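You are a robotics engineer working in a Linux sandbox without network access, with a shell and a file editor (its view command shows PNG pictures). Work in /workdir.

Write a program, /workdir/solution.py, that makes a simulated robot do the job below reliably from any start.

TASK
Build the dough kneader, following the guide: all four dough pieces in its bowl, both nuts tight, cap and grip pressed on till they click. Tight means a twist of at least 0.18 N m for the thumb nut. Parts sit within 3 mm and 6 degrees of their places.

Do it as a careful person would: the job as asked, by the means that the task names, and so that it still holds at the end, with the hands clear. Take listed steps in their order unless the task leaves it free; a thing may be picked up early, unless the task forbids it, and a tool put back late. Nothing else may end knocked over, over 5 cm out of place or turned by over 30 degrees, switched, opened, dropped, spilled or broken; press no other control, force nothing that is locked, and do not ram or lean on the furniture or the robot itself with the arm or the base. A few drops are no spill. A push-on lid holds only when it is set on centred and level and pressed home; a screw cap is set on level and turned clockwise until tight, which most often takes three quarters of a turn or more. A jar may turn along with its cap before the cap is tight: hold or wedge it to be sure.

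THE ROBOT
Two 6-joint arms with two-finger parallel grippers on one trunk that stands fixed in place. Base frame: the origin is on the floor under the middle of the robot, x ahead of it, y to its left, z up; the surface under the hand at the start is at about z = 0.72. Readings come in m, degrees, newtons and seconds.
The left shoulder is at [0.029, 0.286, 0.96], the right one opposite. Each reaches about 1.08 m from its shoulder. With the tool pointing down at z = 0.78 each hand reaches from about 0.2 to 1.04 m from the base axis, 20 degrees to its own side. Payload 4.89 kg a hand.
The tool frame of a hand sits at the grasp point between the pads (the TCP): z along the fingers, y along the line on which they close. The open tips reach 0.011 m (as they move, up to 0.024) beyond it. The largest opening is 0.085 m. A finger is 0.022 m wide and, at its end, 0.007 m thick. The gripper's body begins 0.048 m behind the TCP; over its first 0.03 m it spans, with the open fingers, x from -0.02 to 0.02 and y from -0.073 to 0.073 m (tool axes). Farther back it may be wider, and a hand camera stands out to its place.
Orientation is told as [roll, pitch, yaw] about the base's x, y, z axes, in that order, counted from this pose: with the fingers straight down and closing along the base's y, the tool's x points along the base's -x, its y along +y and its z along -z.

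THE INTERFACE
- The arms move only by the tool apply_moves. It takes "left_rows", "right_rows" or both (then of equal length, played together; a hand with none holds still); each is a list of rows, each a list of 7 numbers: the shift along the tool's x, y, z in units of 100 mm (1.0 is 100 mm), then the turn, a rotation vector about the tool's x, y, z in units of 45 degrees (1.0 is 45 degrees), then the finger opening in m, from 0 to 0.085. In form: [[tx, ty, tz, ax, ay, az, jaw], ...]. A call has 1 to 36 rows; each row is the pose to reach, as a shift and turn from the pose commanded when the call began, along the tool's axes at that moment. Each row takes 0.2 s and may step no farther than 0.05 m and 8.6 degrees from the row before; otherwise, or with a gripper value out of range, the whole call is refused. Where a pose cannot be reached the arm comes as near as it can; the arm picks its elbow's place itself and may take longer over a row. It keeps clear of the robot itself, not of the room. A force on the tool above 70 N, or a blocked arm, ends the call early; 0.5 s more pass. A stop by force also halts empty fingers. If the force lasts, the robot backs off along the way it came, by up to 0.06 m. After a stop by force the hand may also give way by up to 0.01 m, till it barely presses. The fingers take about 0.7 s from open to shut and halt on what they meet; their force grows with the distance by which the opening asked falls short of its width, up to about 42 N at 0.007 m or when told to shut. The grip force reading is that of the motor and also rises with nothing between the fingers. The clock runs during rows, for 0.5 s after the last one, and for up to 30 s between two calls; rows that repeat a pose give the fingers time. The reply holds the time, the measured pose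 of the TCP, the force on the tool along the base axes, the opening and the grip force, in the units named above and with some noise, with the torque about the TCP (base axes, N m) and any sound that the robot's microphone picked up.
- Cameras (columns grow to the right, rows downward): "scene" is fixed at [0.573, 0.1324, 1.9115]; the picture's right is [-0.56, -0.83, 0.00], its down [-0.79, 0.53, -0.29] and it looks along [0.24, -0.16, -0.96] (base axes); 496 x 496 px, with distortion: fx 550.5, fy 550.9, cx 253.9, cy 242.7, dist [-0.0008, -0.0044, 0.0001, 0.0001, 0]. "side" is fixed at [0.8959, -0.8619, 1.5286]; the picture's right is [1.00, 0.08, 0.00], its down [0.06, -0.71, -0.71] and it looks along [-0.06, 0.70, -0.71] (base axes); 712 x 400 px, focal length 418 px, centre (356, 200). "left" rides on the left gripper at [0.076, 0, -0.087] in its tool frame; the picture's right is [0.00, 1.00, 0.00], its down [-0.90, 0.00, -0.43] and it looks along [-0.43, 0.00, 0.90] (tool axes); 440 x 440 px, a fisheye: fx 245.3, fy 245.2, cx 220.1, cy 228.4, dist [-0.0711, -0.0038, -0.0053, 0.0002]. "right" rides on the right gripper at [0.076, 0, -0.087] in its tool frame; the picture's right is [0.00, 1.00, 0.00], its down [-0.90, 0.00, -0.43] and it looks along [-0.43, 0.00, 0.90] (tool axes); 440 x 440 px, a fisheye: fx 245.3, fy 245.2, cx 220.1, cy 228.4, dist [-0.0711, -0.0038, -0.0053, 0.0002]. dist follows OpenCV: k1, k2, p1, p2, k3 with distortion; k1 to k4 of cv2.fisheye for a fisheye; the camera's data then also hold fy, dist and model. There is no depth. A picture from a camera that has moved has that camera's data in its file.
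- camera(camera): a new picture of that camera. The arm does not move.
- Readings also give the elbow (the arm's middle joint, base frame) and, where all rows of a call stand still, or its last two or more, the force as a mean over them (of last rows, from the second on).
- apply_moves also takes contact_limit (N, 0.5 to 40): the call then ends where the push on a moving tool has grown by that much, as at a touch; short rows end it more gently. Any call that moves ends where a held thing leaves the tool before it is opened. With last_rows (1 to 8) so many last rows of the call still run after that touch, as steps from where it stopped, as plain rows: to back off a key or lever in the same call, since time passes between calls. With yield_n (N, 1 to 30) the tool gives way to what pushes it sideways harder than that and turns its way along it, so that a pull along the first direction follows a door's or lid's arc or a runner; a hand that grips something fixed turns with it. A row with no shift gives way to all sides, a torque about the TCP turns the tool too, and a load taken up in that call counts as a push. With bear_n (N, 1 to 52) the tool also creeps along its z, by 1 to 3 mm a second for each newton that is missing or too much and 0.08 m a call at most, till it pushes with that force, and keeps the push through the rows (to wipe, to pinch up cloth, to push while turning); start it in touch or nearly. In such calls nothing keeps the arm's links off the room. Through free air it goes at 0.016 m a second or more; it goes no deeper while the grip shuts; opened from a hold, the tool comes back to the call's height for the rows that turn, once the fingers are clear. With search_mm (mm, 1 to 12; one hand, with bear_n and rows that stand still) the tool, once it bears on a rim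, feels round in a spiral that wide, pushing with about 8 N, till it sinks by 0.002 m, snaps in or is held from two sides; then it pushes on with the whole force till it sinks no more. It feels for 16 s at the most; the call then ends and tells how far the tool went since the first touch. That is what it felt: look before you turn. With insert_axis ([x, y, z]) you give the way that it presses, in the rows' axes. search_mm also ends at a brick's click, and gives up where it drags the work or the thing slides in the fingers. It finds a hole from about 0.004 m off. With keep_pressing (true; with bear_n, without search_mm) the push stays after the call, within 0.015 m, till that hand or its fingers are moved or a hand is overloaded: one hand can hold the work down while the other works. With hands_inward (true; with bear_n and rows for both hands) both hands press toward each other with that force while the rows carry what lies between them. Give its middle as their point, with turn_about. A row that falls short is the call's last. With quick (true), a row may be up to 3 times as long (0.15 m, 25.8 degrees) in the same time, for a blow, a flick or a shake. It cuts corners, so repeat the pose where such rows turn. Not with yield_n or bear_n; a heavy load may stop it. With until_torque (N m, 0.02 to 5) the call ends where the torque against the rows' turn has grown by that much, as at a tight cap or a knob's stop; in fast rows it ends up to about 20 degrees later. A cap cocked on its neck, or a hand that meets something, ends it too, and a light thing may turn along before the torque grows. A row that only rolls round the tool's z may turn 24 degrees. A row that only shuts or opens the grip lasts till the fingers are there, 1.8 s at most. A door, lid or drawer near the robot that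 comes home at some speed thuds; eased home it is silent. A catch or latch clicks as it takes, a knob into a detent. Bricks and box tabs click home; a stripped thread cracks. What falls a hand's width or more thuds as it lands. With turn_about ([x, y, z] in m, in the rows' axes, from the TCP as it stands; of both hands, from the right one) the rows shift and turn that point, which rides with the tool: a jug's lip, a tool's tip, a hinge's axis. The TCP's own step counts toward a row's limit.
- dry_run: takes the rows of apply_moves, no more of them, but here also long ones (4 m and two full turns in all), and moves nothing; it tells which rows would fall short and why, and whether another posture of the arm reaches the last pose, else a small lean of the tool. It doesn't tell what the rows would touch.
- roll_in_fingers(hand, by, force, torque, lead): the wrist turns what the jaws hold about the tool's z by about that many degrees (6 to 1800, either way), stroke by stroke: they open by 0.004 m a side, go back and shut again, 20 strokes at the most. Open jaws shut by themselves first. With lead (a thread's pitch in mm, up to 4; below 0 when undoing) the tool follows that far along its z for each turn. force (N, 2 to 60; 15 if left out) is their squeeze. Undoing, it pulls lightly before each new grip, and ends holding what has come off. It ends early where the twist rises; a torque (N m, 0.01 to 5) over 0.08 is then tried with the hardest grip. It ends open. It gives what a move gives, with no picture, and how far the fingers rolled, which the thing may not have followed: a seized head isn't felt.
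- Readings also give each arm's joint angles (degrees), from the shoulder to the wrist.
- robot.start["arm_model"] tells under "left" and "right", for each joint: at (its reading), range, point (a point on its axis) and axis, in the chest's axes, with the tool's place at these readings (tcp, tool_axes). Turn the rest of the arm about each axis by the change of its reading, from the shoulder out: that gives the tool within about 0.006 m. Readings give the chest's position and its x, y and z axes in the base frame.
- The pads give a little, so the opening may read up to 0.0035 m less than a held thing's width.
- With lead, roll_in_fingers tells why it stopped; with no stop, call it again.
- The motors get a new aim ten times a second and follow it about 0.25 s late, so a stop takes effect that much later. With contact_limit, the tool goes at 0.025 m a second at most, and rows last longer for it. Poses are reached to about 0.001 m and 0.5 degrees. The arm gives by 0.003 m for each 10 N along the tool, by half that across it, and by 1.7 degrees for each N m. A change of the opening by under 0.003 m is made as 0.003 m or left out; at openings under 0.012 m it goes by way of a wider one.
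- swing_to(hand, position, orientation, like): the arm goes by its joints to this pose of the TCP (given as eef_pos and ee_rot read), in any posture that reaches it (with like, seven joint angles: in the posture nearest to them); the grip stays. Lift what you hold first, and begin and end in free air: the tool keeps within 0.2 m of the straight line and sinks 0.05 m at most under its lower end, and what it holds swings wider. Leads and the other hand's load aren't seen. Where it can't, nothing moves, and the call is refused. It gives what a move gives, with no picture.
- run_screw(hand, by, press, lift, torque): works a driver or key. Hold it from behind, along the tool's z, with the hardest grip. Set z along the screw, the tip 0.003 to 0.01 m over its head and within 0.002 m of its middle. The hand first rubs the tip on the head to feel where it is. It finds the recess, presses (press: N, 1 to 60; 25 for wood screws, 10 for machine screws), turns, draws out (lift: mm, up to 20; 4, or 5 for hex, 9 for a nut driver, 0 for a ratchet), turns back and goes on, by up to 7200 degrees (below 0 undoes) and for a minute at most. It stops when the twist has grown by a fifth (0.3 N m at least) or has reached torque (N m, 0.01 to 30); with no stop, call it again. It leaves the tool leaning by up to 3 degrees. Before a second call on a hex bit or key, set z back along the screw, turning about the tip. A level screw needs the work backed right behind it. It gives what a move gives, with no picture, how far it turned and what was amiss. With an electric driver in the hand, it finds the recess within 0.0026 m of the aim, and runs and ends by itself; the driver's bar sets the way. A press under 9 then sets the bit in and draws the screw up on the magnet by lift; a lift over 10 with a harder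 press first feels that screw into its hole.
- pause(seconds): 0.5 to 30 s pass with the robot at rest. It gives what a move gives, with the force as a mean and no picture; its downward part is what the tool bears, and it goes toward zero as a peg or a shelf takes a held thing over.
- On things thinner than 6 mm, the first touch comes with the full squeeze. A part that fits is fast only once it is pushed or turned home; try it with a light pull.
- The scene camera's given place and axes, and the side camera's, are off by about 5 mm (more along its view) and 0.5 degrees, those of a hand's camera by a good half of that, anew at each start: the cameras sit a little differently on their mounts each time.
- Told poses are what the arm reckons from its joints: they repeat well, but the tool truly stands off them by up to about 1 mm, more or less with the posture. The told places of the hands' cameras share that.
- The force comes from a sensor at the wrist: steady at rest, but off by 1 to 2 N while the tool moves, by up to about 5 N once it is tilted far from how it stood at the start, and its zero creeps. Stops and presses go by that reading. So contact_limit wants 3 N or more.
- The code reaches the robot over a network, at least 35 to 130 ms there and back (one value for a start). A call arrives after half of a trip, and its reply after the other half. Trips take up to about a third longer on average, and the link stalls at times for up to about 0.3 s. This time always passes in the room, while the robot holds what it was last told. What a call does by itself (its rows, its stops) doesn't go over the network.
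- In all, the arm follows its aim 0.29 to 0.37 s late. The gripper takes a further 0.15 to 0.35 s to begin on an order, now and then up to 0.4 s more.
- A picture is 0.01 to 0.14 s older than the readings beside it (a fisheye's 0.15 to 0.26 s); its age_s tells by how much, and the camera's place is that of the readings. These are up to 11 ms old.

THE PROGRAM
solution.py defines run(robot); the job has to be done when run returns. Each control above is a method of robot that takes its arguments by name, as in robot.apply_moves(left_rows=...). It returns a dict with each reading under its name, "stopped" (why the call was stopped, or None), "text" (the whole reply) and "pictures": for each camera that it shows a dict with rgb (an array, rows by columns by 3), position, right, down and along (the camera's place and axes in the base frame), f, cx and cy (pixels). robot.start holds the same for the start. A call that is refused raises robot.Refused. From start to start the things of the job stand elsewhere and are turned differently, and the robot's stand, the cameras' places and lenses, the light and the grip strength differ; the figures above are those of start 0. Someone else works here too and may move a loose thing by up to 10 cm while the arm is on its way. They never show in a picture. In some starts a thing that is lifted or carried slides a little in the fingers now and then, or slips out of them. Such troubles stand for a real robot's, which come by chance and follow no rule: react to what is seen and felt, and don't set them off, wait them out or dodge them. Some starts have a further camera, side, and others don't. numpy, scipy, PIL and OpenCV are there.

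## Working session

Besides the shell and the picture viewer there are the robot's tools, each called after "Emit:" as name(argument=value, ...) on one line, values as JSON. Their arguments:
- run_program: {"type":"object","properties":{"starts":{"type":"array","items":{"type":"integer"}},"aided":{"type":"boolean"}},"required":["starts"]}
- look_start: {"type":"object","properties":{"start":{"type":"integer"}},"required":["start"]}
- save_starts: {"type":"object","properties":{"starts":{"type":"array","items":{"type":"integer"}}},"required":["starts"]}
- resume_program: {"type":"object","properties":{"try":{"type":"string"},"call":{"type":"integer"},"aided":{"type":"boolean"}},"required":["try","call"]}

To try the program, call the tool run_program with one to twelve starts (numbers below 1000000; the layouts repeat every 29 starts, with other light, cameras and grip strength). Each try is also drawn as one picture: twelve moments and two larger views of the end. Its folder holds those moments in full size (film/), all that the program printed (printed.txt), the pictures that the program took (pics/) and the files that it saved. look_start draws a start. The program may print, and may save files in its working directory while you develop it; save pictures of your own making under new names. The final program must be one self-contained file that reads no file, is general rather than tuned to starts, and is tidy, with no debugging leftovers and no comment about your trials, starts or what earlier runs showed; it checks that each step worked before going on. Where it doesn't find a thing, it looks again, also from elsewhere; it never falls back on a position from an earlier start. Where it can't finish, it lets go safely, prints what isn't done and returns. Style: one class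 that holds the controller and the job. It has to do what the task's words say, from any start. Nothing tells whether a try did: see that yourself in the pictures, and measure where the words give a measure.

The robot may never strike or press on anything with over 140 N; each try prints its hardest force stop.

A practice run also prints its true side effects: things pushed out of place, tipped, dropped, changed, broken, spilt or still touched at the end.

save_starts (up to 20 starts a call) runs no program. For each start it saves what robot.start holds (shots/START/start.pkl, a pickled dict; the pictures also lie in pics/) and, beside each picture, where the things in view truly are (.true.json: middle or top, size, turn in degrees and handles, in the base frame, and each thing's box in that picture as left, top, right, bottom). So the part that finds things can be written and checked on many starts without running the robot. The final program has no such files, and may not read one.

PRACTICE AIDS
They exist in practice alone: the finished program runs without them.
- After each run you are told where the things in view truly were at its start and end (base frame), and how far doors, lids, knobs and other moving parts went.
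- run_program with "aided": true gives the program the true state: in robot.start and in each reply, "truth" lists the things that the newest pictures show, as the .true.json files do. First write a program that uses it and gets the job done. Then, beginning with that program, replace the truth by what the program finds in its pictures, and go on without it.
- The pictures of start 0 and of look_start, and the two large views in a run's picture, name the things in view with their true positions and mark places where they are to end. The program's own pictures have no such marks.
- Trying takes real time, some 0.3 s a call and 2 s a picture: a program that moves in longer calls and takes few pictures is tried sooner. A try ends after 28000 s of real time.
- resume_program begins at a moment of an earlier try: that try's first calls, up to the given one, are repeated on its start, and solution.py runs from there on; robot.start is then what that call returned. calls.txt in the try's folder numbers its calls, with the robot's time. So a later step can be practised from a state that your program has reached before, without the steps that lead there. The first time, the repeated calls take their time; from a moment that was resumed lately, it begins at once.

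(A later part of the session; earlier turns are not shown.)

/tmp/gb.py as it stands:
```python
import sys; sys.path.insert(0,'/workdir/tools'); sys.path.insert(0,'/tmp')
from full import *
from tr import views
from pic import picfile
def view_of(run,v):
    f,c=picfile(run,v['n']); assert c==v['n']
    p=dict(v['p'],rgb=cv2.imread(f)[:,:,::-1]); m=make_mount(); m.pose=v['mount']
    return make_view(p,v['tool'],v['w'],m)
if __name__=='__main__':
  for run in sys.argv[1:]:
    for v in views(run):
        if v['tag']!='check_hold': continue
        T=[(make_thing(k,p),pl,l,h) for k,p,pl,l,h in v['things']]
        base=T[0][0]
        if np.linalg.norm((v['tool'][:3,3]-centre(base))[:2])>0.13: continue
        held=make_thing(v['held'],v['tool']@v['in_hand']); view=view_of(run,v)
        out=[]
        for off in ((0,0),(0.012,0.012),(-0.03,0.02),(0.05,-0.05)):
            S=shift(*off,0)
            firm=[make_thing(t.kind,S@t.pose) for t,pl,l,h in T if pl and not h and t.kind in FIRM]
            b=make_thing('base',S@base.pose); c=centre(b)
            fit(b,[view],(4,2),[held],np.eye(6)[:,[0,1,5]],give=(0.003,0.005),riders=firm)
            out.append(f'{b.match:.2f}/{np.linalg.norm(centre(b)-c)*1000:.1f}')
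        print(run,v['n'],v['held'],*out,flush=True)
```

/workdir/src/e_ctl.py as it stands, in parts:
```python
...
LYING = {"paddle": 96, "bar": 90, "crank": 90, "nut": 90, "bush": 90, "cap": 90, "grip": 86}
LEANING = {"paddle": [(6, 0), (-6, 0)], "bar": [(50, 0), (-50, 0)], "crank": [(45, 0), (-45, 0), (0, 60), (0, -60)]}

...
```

```bash
cd /workdir; cat src/a_geom.py; cat /tmp/p3.py
```

```text
"""Builds the dough kneader, following its guide.

The parts are found by fitting their outlines to pictures of the hand cameras. Grasps and paths are
planned against a height map of what was found, and each step is checked by touch and by sight.
Lengths are in metres and angles in degrees, except that shapes are written in millimetres.
"""
import contextlib
import functools
import itertools
from types import SimpleNamespace

import cv2
import numpy as np
from scipy.spatial import cKDTree
from scipy.spatial.transform import Rotation

MM = 0.001
X, Y, Z = np.eye(3)
HANDS = ("right", "left")
OTHER = {"right": "left", "left": "right"}
TABLE_HEIGHT = 0.72
BOARD_SIZE = np.array([0.33, 0.88, 0.009])


# ---------------------------------------------------------------- poses (4 x 4 matrices)

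def frame(position=(0, 0, 0), axes=np.eye(3)):
    pose = np.eye(4)
    pose[:3, :3], pose[:3, 3] = axes, position
    return pose


def shift(x, y, z):
    return frame((x, y, z))


def turn(axis, degrees):
    return frame(axes=cv2.Rodrigues(np.radians(degrees) * np.asarray(axis, float))[0])


def inverse(pose):
    return frame(-pose[:3, :3].T @ pose[:3, 3], pose[:3, :3].T)


def carry(pose, points):
    return points @ pose[:3, :3].T + pose[:3, 3]


def rotation_vector(pose):
    return Rotation.from_matrix(pose[:3, :3]).as_rotvec(degrees=True)


def unit(vectors):
    return vectors / (np.linalg.norm(vectors, axis=-1, keepdims=True) + 1e-12)


def dot(a, b):
    return np.sum(a * b, -1)


def angle_between(a, b):
    return np.degrees(np.arccos(np.clip(dot(unit(a), unit(b)), -1, 1)))


def heading(vector):
    return np.degrees(np.arctan2(vector[1], vector[0]))


def lean(pose):
    return angle_between(pose[:3, 2], Z)


def aligned(pose, axis):
    """The pose, turned the shortest way about its origin so that its z lies along the axis."""
    normal = np.cross(pose[:3, 2], axis)
    swing = turn(unit(normal), angle_between(pose[:3, 2], axis))
    return frame(pose[:3, 3], (swing @ pose)[:3, :3])


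def flat(vector):
    return vector * [1, 1, 0]


def lattice(*ranges):
    return np.stack(np.meshgrid(*ranges, indexing="ij"), -1)


# ---------------------------------------------------------------- shapes

def lathe(*levels, x=0, hole=False):
    """A round solid, from levels of (height, radius)."""
    rows = [(z, x, r, r) for z, r in levels]
    return SimpleNamespace(levels=np.array(rows) * MM, round=True, hole=hole)


def block(*levels, hole=False):
    """A square solid, from levels of (height, first x, last x, half width)."""
    rows = [(z, (a + b) / 2, abs(b - a) / 2, half) for z, a, b, half in levels]
    return SimpleNamespace(levels=np.array(rows) * MM, round=False, hole=hole)


def inside(solids, points):
    result = np.zeros(points.shape[:-1], bool)
    for solid in solids:
        heights = solid.levels[:, 0]
        margin = 0.05 * MM if solid.hole else -0.05 * MM
        within = (points[..., 2] > heights[0] - margin) & (points[..., 2] < heights[-1] + margin)
        x, y, z = points[within].T
        middle, half_x, half_y = (np.interp(z, heights, column) for column in solid.levels.T[1:])
        if solid.round:
            within[within] = np.hypot(x - middle, y) < half_x + margin
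        else:
            within[within] = (abs(x - middle) < half_x + margin) & (abs(y) < half_y + margin)
        result = result & ~within if solid.hole else result | within
    return result


def mesh_edges(solid, step):
    """The edges of a solid's mesh: their two ends and the normals of the two faces that meet."""
    z, middle, half_x, half_y = solid.levels.T[..., None]
    if solid.round:
        sides = int(np.clip(2 * np.pi * half_x.max() / step, 28, 120))
        angles = np.arange(sides) * 2 * np.pi / sides
        across, along = np.cos(angles), np.sin(angles)
    else:
        across, along = np.array([[1, -1, -1, 1], [1, 1, -1, -1]])
    corner = np.stack([middle + half_x * across, half_y * along, z + 0 * across], -1)
    following = np.roll(corner, -1, 1)
    side = following - corner
    faces = unit(np.cross(side[:-1] + side[1:], np.diff(corner, axis=0)))
    lid = np.broadcast_to(Z, faces[:1].shape)
    closed = np.concatenate([-lid, faces, lid])
    rings = np.stack([corner, following, closed[:-1], closed[1:]], -2)
    ribs = np.stack([corner[:-1], corner[1:], np.roll(faces, 1, 1), faces], -2)
    return np.concatenate([rings, ribs]).reshape(-1, 4, 3)


def shape(*solids, step=2 * MM, lumps=0):
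    """Solids (a hole cuts those before it), with samples of their edges and of their surface.

    `lumps` is by how many pixels the real outline may stray from theirs.
    """
    edges = np.concatenate([mesh_edges(solid, step) for solid in solids])
    lengths = np.linalg.norm(edges[:, 1] - edges[:, 0], axis=1)
    counts = np.ceil(lengths / step).astype(int)
    start, end, first, second = np.repeat(edges, counts, 0).transpose(1, 0, 2)
    part = np.concatenate([(np.arange(n) + 0.5) / n for n in counts])[:, None]
    points = start + part * (end - start)
    around = inside(solids, points[:, None] + 0.3 * MM * lattice(*[(-1, 1)] * 3).reshape(-1, 3))
    real = around.any(1) & ~around.all(1)
    low, high = points[real].min(0), points[real].max(0)
    grid = lattice(*(np.arange(a + step / 4, b, step) for a, b in zip(low, high)))
    full = np.pad(inside(solids, grid), 1)
    core = np.all([np.roll(full, way, axis) for way in (-1, 1) for axis in range(3)], 0)
    cloud = np.concatenate([points[real], grid[(full & ~core)[1:-1, 1:-1, 1:-1]]])
    return SimpleNamespace(
        solids=solids, points=points[real], spans=((end - start) / np.repeat(counts, counts)[:, None])[real],
        first=first[real], second=second[real], sharp=(dot(first, second) < 0.7)[real],
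        lumps=lumps, cloud=cloud, centre=(low + high) / 2, radius=np.linalg.norm(high - low) / 2)


def blade(side):
    return block((2.5, 12 * side, 52.6 * side, 2.5), (17.2, 12 * side, 55.3 * side, 2.5),
                 (39.7, 47.6 * side, 59.4 * side, 2.5))


POST_X, POST_RADIUS, CRANK_PIN_X = 106, 8.9, 61
SHAPES = {
    "board": shape(block((0, -165, 165, 440), (9, -165, 165, 440)), step=8 * MM),
    "base": shape(
        block((0, -100, 100, 55), (6, -100, 100, 55)), block((6, -123.8, 123.8, 79.4), (17.9, -123.3, 123.3, 78.9)),
        lathe((17.9, 69.5), (25.7, 68.8)), lathe((17.9, 64.7), (25.7, 68), hole=True),
        *[lathe((17.9, POST_RADIUS), (114, POST_RADIUS), (114, 3.2), (138, 3.2), x=x) for x in (-POST_X, POST_X)],
        step=3 * MM),
    "bowl": shape(
        lathe((0, 62), (80, 84.7)), lathe((3.5, 59.5), (80, 82), hole=True), lathe((3.5, 3), (19.5, 3)), step=3 * MM),
    "paddle": shape(
        lathe((0, 16), (18, 12.8), (18, 7.1), (113, 7.1)), blade(1), blade(-1),
        block((113, -4.4, 4.4, 4.4), (126, -4.4, 4.4, 4.4)), lathe((126, 2.1), (135.6, 2.1))),
    "dough": shape(
        lathe(*[(17 - 17 * np.cos(a), 20 * np.sin(a)) for a in np.radians(np.arange(10, 171, 16))]), lumps=3),
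    "bar": shape(
        block((0, -122, 122, 20), (11.7, -122, 122, 20)), lathe((0, 11.7), (11.7, 11.7), hole=True),
        *[lathe((0, 4.4), (11.7, 4.4), x=x, hole=True) for x in (-POST_X, POST_X)], step=3 * MM),
    "nut": shape(lathe((0, 8.9), (5, 8.9), (5, 13.9), (18, 13.9)), lathe((0, 3.8), (18, 3.8), hole=True)),
    "bush": shape(lathe((0, 10.5), (11, 10.5), (11, 17), (21, 17)), lathe((0, 8.2), (21, 7.3), hole=True)),
    "crank": shape(
        block((0, -14, 75, 13), (14.1, -14, 75, 13)), block((0, -4.7, 4.7, 4.7), (14.1, -4.7, 4.7, 4.7), hole=True),
        lathe((14.1, 3.4), (35.2, 3.4), x=CRANK_PIN_X)),
    "cap": shape(
        lathe((0, 11), (11.7, 11), (14.2, 6.5), (15, 1)), lathe((0, 3.8), (9, 2.5), hole=True), step=1.5 * MM),
    "grip": shape(lathe((0, 10.8), (36, 13.4), (43.2, 7.7)), lathe((0, 5.6), (22, 3.6), hole=True)),
}


# ---------------------------------------------------------------- the robot's build

UPPER_ARM, FOREARM, WRIST_OFFSET, WRIST_LINK, TOOL_LENGTH = 0.425, 0.392, 0.134, 0.1, 0.242
JOINT_LIMITS = np.array([[-160, -90, 9, -60, 15, -170], [160, 108, 155, 268, 165, 170]])
CAMERA_PLACE = np.array([0.076, 0, -0.087])
CAMERA_PITCH = 25.5
TOOL_DOWN = turn(Y, 180)


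def arm_side(hand):
    """+1 for the right arm and -1 for the left, and where its first two joint axes cross."""
    side = 1 if hand == "right" else -1
    return side, np.array([0.06, -0.42 * side, 0.96])


def arm_pose(hand, joints):
    """The tool's pose, and the elbow and the wrist's joints, at these joint angles."""
    side, shoulder = arm_side(hand)
    pan, lift, bend, wrist, swing, roll = np.radians(joints)
    out = np.array([np.cos(pan), side * np.sin(pan), 0])
    across = side * np.array([-out[1], out[0], 0])
    elbow = shoulder + UPPER_ARM * (np.sin(lift) * out + np.cos(lift) * Z)
    first = elbow + FOREARM * (np.sin(lift + bend) * out + np.cos(lift + bend) * Z)
    pitch = lift + bend - wrist
    link = np.cos(pitch) * out - np.sin(pitch) * Z
    second = first + WRIST_OFFSET * across
    third = second + WRIST_LINK * link
    z = np.cos(swing) * across - np.sin(swing) * (np.cos(pitch) * Z + np.sin(pitch) * out)
    x = -np.cos(roll) * link - side * np.sin(roll) * np.cross(z, link)
    tool = frame(third + TOOL_LENGTH * z, np.stack([x, np.cross(z, x), z], 1))
    return tool, np.array([elbow, first, second, third])


def arm_joints(hand, tools):
    """The joint angles for tool poses, elbow up. Out of reach they are not within the limits."""
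    side, shoulder = arm_side(hand)
    x, y, z, position = np.moveaxis(tools[..., :3, :], -1, 0)
    third = position - TOOL_LENGTH * z - shoulder
    radius = np.hypot(third[..., 0], third[..., 1])
    pan = np.arctan2(third[..., 1], third[..., 0]) - side * np.arcsin(WRIST_OFFSET / np.maximum(radius, 0.25))
    out = np.stack([np.cos(pan), np.sin(pan), 0 * pan], -1)
    pitch = np.arctan2(-dot(z, out), -z[..., 2])
    link = np.cos(pitch)[..., None] * out - np.sin(pitch)[..., None] * Z
    first = third - WRIST_LINK * link
    ahead, above = dot(first, out), first[..., 2]
    cosine = (ahead ** 2 + above ** 2 - UPPER_ARM ** 2 - FOREARM ** 2) / (2 * UPPER_ARM * FOREARM)
    bend = np.arccos(np.clip(cosine, -1, 1)) * (radius > 0.25)
    lift = np.arctan2(ahead, above) - np.arctan2(FOREARM * np.sin(bend), UPPER_ARM + FOREARM * cosine)
    swing = np.arccos(np.clip(side * np.cross(out, z)[..., 2], -1, 1))
    roll = side * np.arctan2(dot(link, y), -dot(link, x))
    return np.degrees(np.stack([side * pan, lift, bend, lift + bend - pitch, swing, roll], -1))


def within_limits(joints):
    return np.all((joints >= JOINT_LIMITS[0]) & (joints <= JOINT_LIMITS[1]), -1)


def reach_to(hand, points):
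    return np.linalg.norm((points - arm_side(hand)[1])[..., :2], axis=-1)


def nearer_hand(point):
    return min(HANDS, key=lambda hand: reach_to(hand, point))


def fingertip(opening):
    """How far the fingertips reach beyond the TCP."""
    return np.interp(opening, [0, 0.03, 0.05, 0.07, 0.085], [0.0241, 0.0237, 0.021, 0.0165, 0.0111])


def finger_pieces(opening):
    """The pad and the linkage of each finger, as convex pieces: corners in the tool's frame."""
    inner, tip = opening / 2 / MM, fingertip(opening) / MM
    knee_y, knee_z = np.interp(opening, [0, 0.085], [64, 73]), np.interp(opening, [0, 0.085], [-56, -84])
    outlines = [
        (11, [(inner, tip), (inner + 8, tip), (inner + 13, tip - 38), (inner, tip - 38)]),
        (19, [(inner + 6, tip - 33), (inner + 31, tip - 38), (knee_y, knee_z), (12, -80)])]
    return [np.array([(x, side * y, z) for x in (-half, half) for y, z in outline]) * MM
            for side in (-1, 1) for half, outline in outlines]


def body_pieces():
    """The gripper's body, the box on its back and its camera, like finger_pieces."""
    boxes = [(-20, 20, 38, -100, -46), (-38, 38, 38, -200, -100), (-56, -30, 19, -118, -78), (30, 102, 15, -122, -79)]
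    return [np.array([(x, y, z) for x in (x0, x1) for y, z in ((-half, z0), (half, z0), (half, z1), (-half, z1))]) * MM
            for x0, x1, half, z0, z1 in boxes]


def skin(piece, step):
    """Points on the faces of a six-sided piece."""
    corners = piece.reshape(2, 4, 3)[:, [0, 1, 3, 2]].reshape(2, 2, 2, 3)
    counts = [int(np.linalg.norm(np.diff(corners, axis=k), axis=-1).max() / step) + 2 for k in range(3)]
    parts = lattice(*(np.linspace(0, 1, n) for n in counts)).reshape(-1, 3)
    parts = parts[((parts == 0) | (parts == 1)).any(1)]
    weights = np.stack([1 - parts, parts], -1)
    return np.einsum("ni,nj,nk,ijkd->nd", *weights.transpose(1, 0, 2), corners)
import sys; sys.path.insert(0,'/tmp')
from gb import *
cv2.setNumThreads(1)
class R: start={}
def tl(t): return f'{angle_between(t[:3,2],-Z):.0f}'
run=sys.argv[1]; rng=np.random.default_rng(int(sys.argv[2])); V=views(run)
for kind in sys.argv[3].split(','):
    v=next(v for v in V if v['held']==kind)
    for ax,ay,per in RESTS[kind][1:]:
      for trial in range(int(sys.argv[4])):
        b=KneaderBuilder(R); b.board=make_thing('board',v['board']); b.things=[make_thing(k,p) for k,p,*_ in v['things']]
        for t,(k,p,pl,l,h) in zip(b.things,v['things']): t.placed=t.done=pl
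        part=next(t for t,x in zip(b.things,v['things']) if x[4])
        rel=b.relief(part)
        while True:
            loc=np.array([rng.uniform(-0.3,0.14),rng.uniform(-0.5,0.1 if kind!='grip' else 0.5),0]); loc[2]=FLOOR[map_cells(loc)]
            part.pose=b.board.pose@frame(loc)@resting(kind,ax,ay,rng.uniform(0,360))
            fp=footprint(b.board,part)
            if (rel.near[fp]<0.0095).all() and np.ptp(FLOOR[fp])==0: break
        part.pose=settled(part,False)
        out=f'{kind} {ax},{ay} at {loc[:2].round(2)}:'
        for it in range(5):
            t0=time.time(); hand=nearer_hand(centre(part))
            for b.ground in (WARY_GROUND,BARE_GROUND):
                f=b.plan_fitting(hand,part,b.relief(part)); tr=f or b.plan_staging(hand,part,b.relief(part))
                if tr: break
            if not tr: out+=f' NONE({hand},{time.time()-t0:.0f}s)'; break
            out+=f" [{hand[0]} FIT]" if f else f" [{hand[0]} w{tr.width*1000:.0f} {tl(part.pose@tr.grasp)}>{tl(tr.goal@tr.grasp)} ->{lean(tr.goal):.0f} {time.time()-t0:.0f}s]"
            part.pose=tr.goal
            if f: break
            fl=b.board.pose[2,3]+FLOOR[map_cells(carry(inverse(b.board.pose),centre(part)))]
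            if lean(part.pose)<62: part.pose=aligned(part.pose,Z)
            part.pose=frame(flat(centre(part))+fl*Z)@lowered(part)
            part.pose=settled(part,False)
        print(out,flush=True)
```

```bash
cd /workdir; cat src/c_map.py src/d_find.py; cat dev/z_dev.py
```

```text
# ---------------------------------------------------------------- the height map

CELL = 2 * MM
MAP_CORNER = np.array([-0.42, -0.76])
MAP_CELLS = (400, 760)
GUIDE_HALF_WIDTH, GUIDE_SLOPE, GUIDE_HEIGHT = 0.215, 1.7, 0.28
CLUTTER_GAP, CLUTTER_HEIGHT = 0.07, 0.12


def map_points():
    return lattice(*(corner + CELL * np.arange(n) for corner, n in zip(MAP_CORNER, MAP_CELLS)))


def map_cells(local):
    cells = np.rint((local[..., :2] - MAP_CORNER) / CELL).astype(int)
    return cells[..., 0].clip(0, MAP_CELLS[0] - 1), cells[..., 1].clip(0, MAP_CELLS[1] - 1)


def ground_heights():
    """In the board's frame: the floor that parts rest on, room for the guide, and room for clutter further out."""
    x, y = np.moveaxis(map_points(), -1, 0)
    floor = BOARD_SIZE[2] * ((abs(x) < BOARD_SIZE[0] / 2) & (abs(y) < BOARD_SIZE[1] / 2))
    guide = np.clip((x - BOARD_SIZE[0] / 2) * GUIDE_SLOPE, 0, GUIDE_HEIGHT) * (abs(y) < GUIDE_HALF_WIDTH)
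    clutter = np.clip((abs(y) - BOARD_SIZE[1] / 2 - CLUTTER_GAP) * 2.5, 0, CLUTTER_HEIGHT)
    return np.maximum.accumulate([floor, guide, clutter]).astype(np.float32)


FLOOR, BARE_GROUND, WARY_GROUND = ground_heights()


def widened(heights, margin):
    size = 2 * round(margin / CELL) + 1
    return cv2.dilate(heights, cv2.getStructuringElement(cv2.MORPH_ELLIPSE, (size, size)))


def lowest(thing):
    return carry(thing.pose, thing.shape.points)[:, 2].min()


def top_of(thing):
    return thing.shape.cloud[:, 2].max()


def footprint(board, thing):
    return map_cells(carry(inverse(board.pose) @ thing.pose, thing.shape.cloud))


def make_relief(board, ground, things):
    """Heights of all that stands about, widened a little for close work and more for travel."""
    heights = ground.copy()
    to_board = inverse(board.pose)
    for thing in things:
        local = carry(to_board @ thing.pose, thing.shape.cloud)
        np.maximum.at(heights, map_cells(local), local[:, 2].astype(np.float32))
    return SimpleNamespace(
        board=board, to_board=to_board, exact=heights, near=widened(heights, 4 * MM), far=widened(heights, 22 * MM) + 15 * MM)


def headroom(relief, heights, points):
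    local = carry(relief.to_board, points)
    return np.min(local[..., 2] - heights[map_cells(local)])


BODY_POINTS = np.concatenate([skin(piece, 10 * MM) for piece in body_pieces()])
ARM_RADIUS = 62 * MM
ARM_SHELL = np.array([(0, 0, -52)] + [(35 * np.cos(a), 35 * np.sin(a), -38) for a in np.arange(6) * np.pi / 3]) * MM


def hand_points(*openings):
    """Points on the gripper at these openings, in the tool's frame."""
    return np.concatenate([skin(piece, 6 * MM) for opening in openings for piece in finger_pieces(opening)] + [BODY_POINTS])


def arm_axis(tool, links):
    """Points along the middle of the arm, from the elbow to the gripper's body."""
    links = np.vstack([links, carry(tool, -0.2 * Z)])
    return np.linspace(links[:-1], links[1:], 7).reshape(-1, 3)


def arm_clearance(hand, joints, points, relief, heights):
    """The least height of the arm, and of these points of its tool, over the relief."""
    tool, links = arm_pose(hand, joints)
    shell = arm_axis(tool, links)[:, None] + ARM_SHELL
    return min(headroom(relief, heights, carry(tool, points)), headroom(relief, relief.far, shell))


def arm_hull(hand, joints, points):
    """Points on the arm, and these points of its tool, in the base frame."""
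    tool, links = arm_pose(hand, joints)
    axis = np.vstack([np.linspace(arm_side(hand)[1], links[0], 8), arm_axis(tool, links)])
    ball = ARM_RADIUS * unit(lattice(*[(-1, 0, 1)] * 3).reshape(-1, 3))
    return np.concatenate([carry(tool, points), (axis[:, None] + ball).reshape(-1, 3)])


# ---------------------------------------------------------------- finding parts

# How each part may rest (turns about its x and then its y), and after how many degrees it looks the same.
RESTS = {
    "base": [(0, 0, 180)], "bowl": [(0, 0, 0)], "dough": [(0, 0, 0)], "bar": [(0, 0, 180), (90, 0, 180)],
    "paddle": [(0, 0, 180), (96, 0, 360)],
    "crank": [(0, 0, 360), (90, 0, 360), (-90, 0, 360), (180, -16, 360), (0, -90, 360)],
    "nut": [(0, 0, 0), (180, 0, 0), (90, 0, 360), (48, 0, 360)],
    "bush": [(0, 0, 0), (180, 0, 0), (90, 0, 360), (60, 0, 360)],
    "cap": [(0, 0, 0), (180, 0, 0), (90, 0, 360)],
    "grip": [(0, 0, 0), (180, 0, 0), (86, 0, 360)],
}
# The logarithms of brightness, red to green and green to blue against the board, and how much they vary.
COLOURS = {
    "base": ((-0.25, 0.85, 0), (0.5, 0.35, 0.2)), "bar": ((-0.25, 0.85, 0), (0.5, 0.35, 0.2)),
    "bowl": ((0, 0, 0), (0.6, 0.2, 0.2)), "paddle": ((0.05, 0.03, 0), (0.5, 0.15, 0.15)),
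    "crank": ((0.2, 0, -0.05), (0.5, 0.12, 0.15)), "dough": ((0.35, 0.02, 0), (0.25, 0.1, 0.15)),
    "nut": ((-1.05, 0.02, -0.07), (0.35, 0.12, 0.15)), "bush": ((-0.4, 0.23, 0.95), (0.6, 0.15, 0.35)),
    "cap": ((-0.35, 0.95, 0), (0.4, 0.3, 0.2)), "grip": ((0, 0.23, 0.33), (0.35, 0.15, 0.16)),
}
ROUND = ("bowl", "nut", "bush", "cap", "grip")
LAYER = 4 * MM


def resting(kind, about_x, about_y, yaw):
    """The part's pose at rest on a floor at z = 0, with its middle over the origin."""
    axes = turn(Z, yaw) @ turn(Y, about_y) @ turn(X, about_x)
    middle = carry(axes, SHAPES[kind].centre)
    return shift(-middle[0], -middle[1], -carry(axes, SHAPES[kind].points)[:, 2].min()) @ axes


@functools.cache
def rest_poses(kind):
    step = min(np.degrees(6 * MM / SHAPES[kind].radius), 20)
    return [resting(kind, about_x, about_y, yaw) for about_x, about_y, period in RESTS[kind]
            for yaw in np.linspace(0, period, int(period / step) or 1, endpoint=False)]


def settled(thing, placed):
    """The thing's pose, upright where it stands nearly so on the floor, and a round one with its x level."""
    pose = thing.pose
    if thing.kind == "dough" or (not placed and thing.shape.radius < 0.03 and lean(pose) < 4):
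        pose = aligned(pose, Z)
    if thing.kind in ROUND and 4 < lean(pose) < 176:
        pose = pose @ turn(Z, heading(pose[2, :2]) - 90)
    return frame(centre(thing) - carry(pose, thing.shape.centre)) @ pose


def board_colour(board, view):
    points = carry(board.pose, lattice(*(np.linspace(-0.45, 0.45, 40) * size for size in BOARD_SIZE[:2]), [BOARD_SIZE[2]])[:, :, 0])
    pixels = project(view, points)
    colours = sample(view.image, pixels)[in_picture(view, pixels)] + 3
    colours = colours[colours[:, 0] < 1.4 * colours[:, 2]]
    return np.median(colours, 0) if len(colours) > 20 else np.array([150, 150, 140], np.float32)


def make_mosaic(board, views, low, high):
    """The views laid over a window of the map, from which colours and edges at any height are read."""
    first, last = map_cells(np.array(low)), map_cells(np.array(high))
    window = np.s_[first[0]:last[0] + 1, first[1]:last[1] + 1]
    floor = cv2.GaussianBlur(FLOOR, (0, 0), 4)[window]
    mosaic = SimpleNamespace(board=board, views=views, window=window, layers={},
                             floor=np.dstack([map_points()[window], floor]))
    total, weights = np.zeros((*floor.shape, 3)), np.full(floor.shape, 1e-6)
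    for view in views:
        colour, weight = laid_flat(mosaic, view, 12 * MM)
        total, weights = total + weight[..., None] * (colour + 3) / board_colour(board, view), weights + weight
    red, green, blue = np.moveaxis(np.log(total / weights[..., None] + 0.01), -1, 0)
    mosaic.colour = np.dstack([np.log((np.exp(red) + np.exp(green) + np.exp(blue)) / 3), red - green, green - blue])
    return mosaic


def laid_flat(mosaic, view, height):
    """The view's colours at this height over the mosaic's floor, and how well it sees each place."""
    rows, columns = mosaic.floor.shape[:2]
    coarse = cv2.resize(mosaic.floor, (columns // 3, rows // 3), interpolation=cv2.INTER_LINEAR)
    points = carry(mosaic.board.pose, coarse + height * Z)
    pixels = project(view, points)
    weight = in_picture(view, pixels) * np.clip(unit(camera_pose(view)[:3, 3] - points)[..., 2] - 0.55, 0, 0.3)
    pixels, weight = (cv2.resize(grid.astype(np.float32), (columns, rows)) for grid in (pixels, weight))
    return sample(view.image, pixels), weight


def edge_layer(mosaic, level):
    """Edges on which the views agree at this level, as cosine and sine of twice their direction."""
    if level not in mosaic.layers:
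        total, weights = np.zeros((2, *mosaic.floor.shape[:2]), np.float32), 0.05
        for view in mosaic.views:
            colour, weight = laid_flat(mosaic, view, level * LAYER)
            colour = cv2.log(cv2.GaussianBlur(colour, (0, 0), 0.7) + 30)
            by_x, by_y = (cv2.Sobel(colour, -1, *order, scale=1 / 8) for order in ((0, 1), (1, 0)))
            xx, yy, xy = (cv2.transform(a * b, np.ones((1, 3))) for a, b in ((by_x, by_x), (by_y, by_y), (by_x, by_y)))
            total = total + np.stack([xx - yy, 2 * xy]) * (weight / (xx + yy + 0.06 ** 2))
            weights = weights + weight
        mosaic.layers[level] = np.pad(total / weights, ((0, 0), (80, 80), (80, 80)))
    return mosaic.layers[level]


def edge_response(mosaic, kind, rest):
    """At each place of the mosaic, how well the edges suit the part resting so, on all of its sides."""
    model = make_thing(kind, rest)
    shown = outline(model, 3.0 * Z)
    points, spans = carry(rest, model.shape.points[shown]), model.shape.spans[shown] @ rest[:3, :3].T
    order = np.argsort(np.arctan2(points[:, 1], points[:, 0]))
    lengths = np.cumsum((np.hypot(*spans.T[:2]) * (points[:, 2] < 0.09))[order])
    sectors = order[np.searchsorted(lengths, (np.arange(60) + 0.5) / 60 * lengths[-1])].reshape(6, -1)
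    rows, columns = mosaic.floor.shape[:2]
    responses = np.zeros((len(sectors), rows, columns), np.float32)
    for picks, response in zip(sectors, responses):
        for point, span in zip(points[picks], spans[picks]):
            row, column = np.rint(point[:2] / CELL).astype(int) + 80
            layer = edge_layer(mosaic, round(point[2] / LAYER))[:, row:row + rows, column:column + columns]
            twice = 2 * np.arctan2(span[1], span[0])
            for channel, factor in zip(layer, (-np.cos(twice), -np.sin(twice))):
                cv2.scaleAdd(channel, factor / len(picks), response, response)
    return (responses.mean(0) + responses.min(0)) / 2


def without_ridges(response):
    """What stands out of a response on all sides, unlike the ridge that any long straight edge gives."""
    ends = np.rint([10 * turn(Z, yaw)[:2, 0] for yaw in range(0, 180, 15)]).astype(int)
    lines = [cv2.line(np.zeros((21, 21), np.uint8), (10 - end).tolist(), (10 + end).tolist(), 1) for end in ends]
    return response - np.max([cv2.morphologyEx(response, cv2.MORPH_OPEN, line) for line in lines], 0).clip(0)


def colour_likeness(mosaic, kind):
    mean, spread = COLOURS[kind]
    likeness = np.exp(-0.5 * np.sum(((mosaic.colour - mean) / spread) ** 2, -1)).astype(np.float32)
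    return cv2.GaussianBlur(likeness, (0, 0), min(0.25 * SHAPES[kind].radius / CELL, 8))


def best_fit(guesses, views, others):
    """The guess that fits best without sinking into the table: all get a rough fit, and the better ones a fine one."""
    def fitted(guess, widths):
        fit(guess, views, widths, others)
        if lowest(guess) < TABLE_HEIGHT - 7 * MM:
            guess.match, guess.score = 0.0, -np.inf
        return guess

    guesses = sorted((fitted(guess, (5, 3)) for guess in guesses), key=lambda guess: -guess.score)
    return max((fitted(guess, (2, 1)) for guess in guesses[:5]), key=lambda guess: guess.score)


def poses_near(thing):
    """Other poses that a loose thing may have: slid along its axes, or tipped over. A long one keeps its direction."""
    rests = rest_poses(thing.kind) if len(RESTS[thing.kind]) > 1 else []
    if thing.shape.radius > 0.03:
        rests = [rest for rest in rests if abs(rest[:3, 0] @ thing.pose[:3, 0]) > 0.95]
    slides = [way * axis for axis in thing.pose[:3, :3].T if abs(axis[2]) < 0.5 for way in (-0.016, -0.008, 0.008, 0.016)]
    return [frame(flat(centre(thing)) + lowest(thing) * Z) @ rest for rest in rests] + [frame(slide) @ thing.pose for slide in slides]


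def count_near(thing, places):
    return sum(np.linalg.norm(centre(thing) - place) < 0.015 for place in places)


def distinct(finds, gap):
    """The finds that keep this gap from all that are listed before them."""
    kept = []
    for find in finds:
        if all(np.linalg.norm(centre(find) - centre(better)) > gap for better in kept):
            kept.append(find)
    return kept


def find_near(mosaic, kind, known, responses, nearby):
    """The best fit of a part among the rests that suit these places of the mosaic, or None if no view shows them."""
    rests, responses, spots, guesses = rest_poses(kind), responses[:, nearby], mosaic.floor[nearby], []
    for k in np.argsort(-responses.max(1)):
        pose = mosaic.board.pose @ frame(spots[responses[k].argmax()]) @ rests[k]
        if len(guesses) < 12 and all(np.trace(pose[:3, :3].T @ other.pose[:3, :3]) < 2.85 for other in guesses):
            guesses.append(make_thing(kind, pose))
    views = sorted((view for view in mosaic.views if in_sight(guesses[0], view)),
                   key=lambda view: np.linalg.norm(camera_pose(view)[:3, 3] - centre(guesses[0])))
    return best_fit(guesses, views[:5], known) if views else None


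def search(mosaic, kind, known, places, earlier=None):
    """The likeliest finds of a kind of part apart from the known things, best first, each with its rating.

    Given an earlier mosaic of the same window, edges that have come since then count for more.
    """
    responses = np.array([edge_response(mosaic, kind, rest).astype(np.float16) for rest in rest_poses(kind)])
    edges = fresh = without_ridges(responses.max(0).astype(np.float32))
    if earlier:
        stale = functools.reduce(np.maximum, (edge_response(earlier, kind, rest) for rest in rest_poses(kind)))
        fresh = edges - widened(without_ridges(stale), 4 * MM).clip(0)
    weight = 0.4 + colour_likeness(mosaic, kind)
    unseen = make_relief(mosaic.board, BARE_GROUND - FLOOR, known).near[mosaic.window] < 0.008
    finds = []
    for evidence in itertools.islice(itertools.cycle((fresh, edges, fresh)), places):
        peak = np.unravel_index((evidence * weight * unseen).argmax(), weight.shape)
        apart = np.linalg.norm(mosaic.floor - mosaic.floor[peak], axis=-1)
        find = unseen[peak] and edges[peak] > 0 and find_near(mosaic, kind, known, responses, apart < 4 * CELL)
        if find and find.score > 0:
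            find.rating = find.score * weight[peak] ** 2 * (0.3 + max(fresh[peak], 0) / edges[peak])
            finds.append(find)
        unseen &= apart > 0.022
    return distinct(sorted(finds, key=lambda find: -find.rating), 0.015)


import pickle, time, traceback, base64, os
NAMES = {'kneader base': 'base', 'kneader bowl': 'bowl', 'dough paddle': 'paddle', 'dough piece': 'dough', 'cross bar': 'bar',
         'brass bush': 'bush', 'crank arm': 'crank', 'thumb nut': 'nut', 'red cap': 'cap', 'wooden grip': 'grip'}
LOG = open('log.txt', 'w')
def log(*a): LOG.write(' '.join(str(x) for x in a) + '\n'); LOG.flush()
def mm(v): return '[' + ' '.join(f'{x * 1000:.1f}' for x in v) + ']'
_fit = fit
FITS = [None]
DROPS = {}
def fit(thing, views, widths=(6, 3, 1.5, 1), *a, **k):
    before = thing.pose
    out = _fit(thing, views, widths, *a, **k)
    if FITS[0] and not (FITS[0] == 'follow_assembly' and len(widths) == 3 and widths[0] == 2 and out.match > 0.42):
        ch = inverse(before) @ out.pose
        log('     fit', FITS[0], thing.kind, f'match {out.match:.2f} score {out.score:.0f} moved', mm(centre(out) - carry(before, out.shape.centre)),
            'rot', np.round(rotation_vector(ch), 1))
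    return out


class Dev(KneaderBuilder):
    def __init__(self, robot):
        super().__init__(robot)
        self.n = 0; self.truth = []; self.t0 = time.process_time(); self.quiet = False; self.pics = 0
        self.note_truth(robot.start)
        self.rng = np.random.default_rng(int(np.asarray(robot.start['pictures']['scene']['rgb']).sum()) if DROPS else 0)
        self.drops = [k for k, p in DROPS.items() if self.rng.random() < p]

    def note_truth(self, reply):
        for t in reply.get('truth') or []:
            if t['name'] in NAMES:
                k, c = NAMES[t['name']], np.array(t['centre'])
                same = [u for u in self.truth if u[0] == k]
                near = min(same, key=lambda u: np.linalg.norm(u[1] - c), default=None)
                if near is None or (np.linalg.norm(near[1] - c) > 0.015 and len(same) < SEARCH_ORDER.count(k)):
                    self.truth.append([k, c, t]); continue
                d = np.linalg.norm(near[1] - c)
                if d > 0.0025 and not (self.held and self.held.kind == k) and not (k in ('dough', 'nut') and d > 0.015):
                    log('     TRUTH moved', k, mm(c - near[1]), 'to', mm(c), t['yaw'], t['tilt'])
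                if not (k in ('dough', 'nut') and d > 0.015): near[1:] = c, t
        if reply.get('truth'): self.latest = reply['truth']

    def versus(self, kind, pose):
        c = carry(pose, SHAPES[kind].centre)
        T = [t for t in getattr(self, 'latest', []) if NAMES.get(t['name']) == kind]
        if not T: return f'at {mm(c)} lean {lean(pose):.1f}'
        t = min(T, key=lambda t: np.linalg.norm(t['centre'] - c))
        return f"at {mm(c)} lean {lean(pose):.1f} yaw {heading(pose[:3, 0]):.0f} | minus truth {mm(c - t['centre'])} tilt {t['tilt']} yaw {t['yaw']}"

    def call(self, control, **arguments):
        self.n += 1
        key = self.active + '_rows'
        if control == 'apply_moves' and self.held and self.quiet and self.held.kind in self.drops and len(arguments.get(key, ())) >= 8:
            self.drops.remove(self.held.kind)
            k = int(self.rng.integers(1, len(arguments[key]) - 3))
            arguments[key] = [r[:6] + [r[6] if i < k else min(0.085, self.pinch_width + 0.02)] for i, r in enumerate(arguments[key][:k + 3])]
            log('  PRACTICE DROP', self.held.kind, 'row', k)
        reply = super().call(control, **arguments)
        self.note_truth(reply)
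        if control == 'camera':
            self.pics += 1
            h = arguments['camera']
            with open('views.pkl', 'ab') as f:
                pickle.dump(dict(n=self.n, hand=h, tool=self.tool(h), w=self.width(h), mount=self.mounts[h].pose, tag=FITS[0], truth=reply.get('truth'),
                                 p={k: v for k, v in reply['pictures'][h].items() if k != 'rgb'}, held=self.held and self.held.kind, in_hand=self.in_hand,
                                 board=self.board.pose, things=[(t.kind, t.pose, t.placed, t.lost, t is self.held) for t in self.things]), f)
            if not self.quiet: log('   #', self.n, 'camera')
            return reply
        hand = arguments.get('hand') or ('left' if 'left_rows' in arguments else 'right')
        extra = ' | '.join(l for l in reply['text'].split('\n') if not l.startswith(('left_', 'right_', 'chest', 'time_s', 'left joints', 'right joints', 'stopped', 'truth', 'stops so far')))
        if not self.quiet or reply['stopped'] or extra.strip():
            o = {k: (len(v) if k.endswith('rows') else v) for k, v in arguments.items() if k != 'insert_axis'}
            r = reply
            log('   #', self.n, f"{r['time_s']:.0f}s", ' '.join(f'{k.replace("_rows", "")}={v}' for k, v in o.items()), mm(r[hand + '_eef_pos']), r[hand + '_ee_rot'], 'F', r[hand + '_ft_force'],
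                'T', r[hand + '_torque'], f"w {r[hand + '_gripper_width'] * 1000:.1f} f {r[hand + '_finger_force']}", ('STOP ' + r['stopped'][:150]) if r['stopped'] else '', extra[:200])
        return reply

    def go_along(self, hand, goal):
        q, self.quiet = self.quiet, True
        try: super().go_along(hand, goal)
        finally: self.quiet = q

    def close_views(self, *a, **k):
        q, self.quiet = self.quiet, True
        try: return super().close_views(*a, **k)
        finally: self.quiet = q; log('   views till #', self.n)

    def high_views(self, *a, **k):
        q, self.quiet = self.quiet, True
        try: return super().high_views(*a, **k)
        finally: self.quiet = q; log('   high views till #', self.n)

    def find_parts(self):
        return getattr(self, 'resumed', False) or super().find_parts()

    def take_stock(self, views):
        super().take_stock(views)
        for t in self.things: log('  found', t.kind, f'{t.match:.2f}', mm(centre(t)), f'{lean(t.pose):.0f}', 'LOST' * bool(t.lost))

    def inspect(self, hand, thing):
        ok = super().inspect(hand, thing)
        log('  inspect', hand, thing.kind, 'placed' if thing.placed else '', ok, f'{thing.match:.2f}', self.versus(thing.kind, thing.pose))
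        return ok

    def in_place(self, part):
        ok = super().in_place(part)
        if part.placed or ok: log('  in_place', part.kind, ok, '' if part.kind == 'dough' else np.round(np.array(self.misfit(part, part.pose)) * [1000, 1000, 1], 1), 'fast', part.fast)
        return ok

    def persist(self, step, *arguments):
        def logged(*a):
            name = step.__name__ + ' ' + ' '.join(x.kind for x in a if hasattr(x, 'kind'))
            log(f"== {name} call {self.n} t {self.readings['time_s']:.0f} cpu {time.process_time() - self.t0:.0f} pics {self.pics}")
            self.save()
            try: return step(*a)
            except Setback as e:
                log('  SETBACK', e); raise
            except Exception:
                log(traceback.format_exc()); raise
        return super().persist(logged, *arguments)

    def save(self):
        def plain(t): return {k: v for k, v in vars(t).items() if k != 'shape'}
        if self.board is None: return
        state = {k: v for k, v in vars(self).items() if k in ('opening', 'mounts', 'parked', 'active', 'in_hand', 'pinch_width', 'n')}
        with open('states.pkl', 'ab') as f: pickle.dump((state, plain(self.board), [plain(t) for t in self.things]), f)

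    def restore(self, blob):
        state, board, things = pickle.loads(base64.b64decode(blob))
        vars(self).update(state); self.resumed = True
        def rich(d):
            t = make_thing(d['kind'], d['pose']); vars(t).update(d); return t
        self.board, self.things = rich(board), [rich(t) for t in things]


def _wrap(name, fits=False, show=None):
    def method(self, *a, **k):
        log('  >', name, *[x.kind if hasattr(x, 'kind') else x for x in a if hasattr(x, 'kind') or isinstance(x, str)])
        old, FITS[0] = FITS[0], name if fits else None
        try: return getattr(KneaderBuilder, name)(self, *a, **k)
        finally:
            FITS[0] = old
            if show and self.held: log('     held', self.versus(self.held.kind, self.tool(self.active) @ self.in_hand))
    if hasattr(KneaderBuilder, name): setattr(Dev, name, method)

for _n in ('pick', 'insert', 'set_down', 'fasten', 'tighten', 'pull_base', 'let_go', 'press_home'): _wrap(_n)
for _n in ('glance', 'follow_assembly'): _wrap(_n, True)
for _n in ('count_dough', 'find_on_seat', 'locate'): _wrap(_n)
_wrap('check_hold', True, True)
RESUME = None


def run(robot):
    b = Dev(robot)
    if RESUME: b.restore(RESUME)
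    try: b.run()
    except Exception:
        log(traceback.format_exc()); print(traceback.format_exc()[-600:])
    log(f"END call {b.n} t {b.readings['time_s']:.0f} cpu {time.process_time() - b.t0:.0f} pics {b.pics}")
```

```bash
cd /workdir; cat tools/mk.py tools/sum.sh tools/endt.py; cat /tmp/gb.py; sed -i 's/"crank": \[(45, 0), (-45, 0), (0, 60), (0, -60)\]/"crank": [(45, 0), (-45, 0), (0, 60), (0, -60), (0, -76)]/' src/e_ctl.py; sed -i 's/lean(part.pose)<62/lean(part.pose)<80/' /tmp/p3.py; OMP_NUM_THREADS=1 timeout 550 python /tmp/p3.py 030_start90 1 crank 2
```

```text
"""mk.py RUN CALL [extra.py]: solution.py that resumes from the state saved at that call."""
import sys,pickle,base64,glob
run,call=sys.argv[1],int(sys.argv[2])
f=open(f'/workdir/runs/{run}/states.pkl','rb'); S=None
while True:
    try: s=pickle.load(f)
    except EOFError: break
    if s[0]['n']==call: S=s
assert S
src=''.join(open(p).read() for p in sorted(glob.glob('/workdir/src/*.py')))+open('/workdir/dev/z_dev.py').read()
src=src.replace('RESUME = None','RESUME = '+repr(base64.b64encode(pickle.dumps(S)).decode()))
for e in sys.argv[3:]: src+='\n\n'+open(e).read()
open('/workdir/solution.py','w').write(src); compile(src,'s','exec'); print('ok')
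#!/bin/bash
for r in "$@"; do echo "-- $r"; /workdir/tools/lg.sh $r "" "" | grep -E "SETBACK|heard|Trace|Error|END|passed its limit|False [0-9]|in_place \w+ False" | sed -e 's/\[.*heard/ heard/' | grep -v "heard: snap" | cut -c1-130 | uniq -c | cut -c6- | head -14; done
"""endt.py RUN...: the last truth of each part in the base's frame (aided runs)."""
import sys,pickle,numpy as np
for r in sys.argv[1:]:
    f=open(f'/workdir/runs/{r}/views.pkl','rb'); V=[]
    while True:
        try: V.append(pickle.load(f))
        except EOFError: break
    v=V[-1]; B=[p for k,p,*_ in v['things'] if k=='base'][0]
    T=[t for t in v['truth'] or []]
    b=[t for t in T if t['name']=='kneader base'][0]
    print(r,'base tilt',b['tilt'],'seen z axis',B[:3,2].round(3))
    for t in T:
        if t['name'] in('kneader bowl','dough paddle','cross bar','brass bush','crank arm','thumb nut','red cap','wooden grip'):
            print('  ',t['name'],((np.array(t['centre'])-b['centre'])@B[:3,:3]*1000).round(1),'tilt',t['tilt'])
import sys; sys.path.insert(0,'/workdir/tools'); sys.path.insert(0,'/tmp')
from full import *
from tr import views
from pic import picfile
def view_of(run,v):
    f,c=picfile(run,v['n']); assert c==v['n']
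    p=dict(v['p'],rgb=cv2.imread(f)[:,:,::-1]); m=make_mount(); m.pose=v['mount']
    return make_view(p,v['tool'],v['w'],m)
if __name__=='__main__':
  for run in sys.argv[1:]:
    for v in views(run):
        if v['tag']!='check_hold': continue
        T=[(make_thing(k,p),pl,l,h) for k,p,pl,l,h in v['things']]
        base=T[0][0]
        if np.linalg.norm((v['tool'][:3,3]-centre(base))[:2])>0.13: continue
        held=make_thing(v['held'],v['tool']@v['in_hand']); view=view_of(run,v)
        out=[]
        for off in ((0,0),(0.012,0.012),(-0.03,0.02),(0.05,-0.05)):
            S=shift(*off,0)
            firm=[make_thing(t.kind,S@t.pose) for t,pl,l,h in T if pl and not h and t.kind in FIRM]
            b=make_thing('base',S@base.pose); c=centre(b)
            fit(b,[view],(4,2),[held],np.eye(6)[:,[0,1,5]],give=(0.003,0.005),riders=firm)
            out.append(f'{b.match:.2f}/{np.linalg.norm(centre(b)-c)*1000:.1f}')
        print(run,v['n'],v['held'],*out,flush=True)
crank 90,0 at [ 0.12 -0.31]: [r w7 15>30 ->45 5s] [r FIT]
crank 90,0 at [ 0.06 -0.25]: [r w7 23>23 ->45 0s] [r FIT]
crank -90,0 at [-0.29 -0.05]: [r w7 23>23 ->45 0s] [r FIT]
crank -90,0 at [-0.21 -0.34]: [r w7 23>23 ->45 0s] [r FIT]
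crank 180,-16 at [-0.28 -0.18]: [r w26 44>44 ->76 0s] [r FIT]
crank 180,-16 at [-0.27 -0.12]: [r w26 44>44 ->76 0s] [r FIT]
crank 0,-90 at [-0.04 -0.34]: [r w26 8>7 ->76 1s] [r FIT]
crank 0,-90 at [-0.08 -0.19]: [r w26 8>7 ->76 0s] [r FIT]
```

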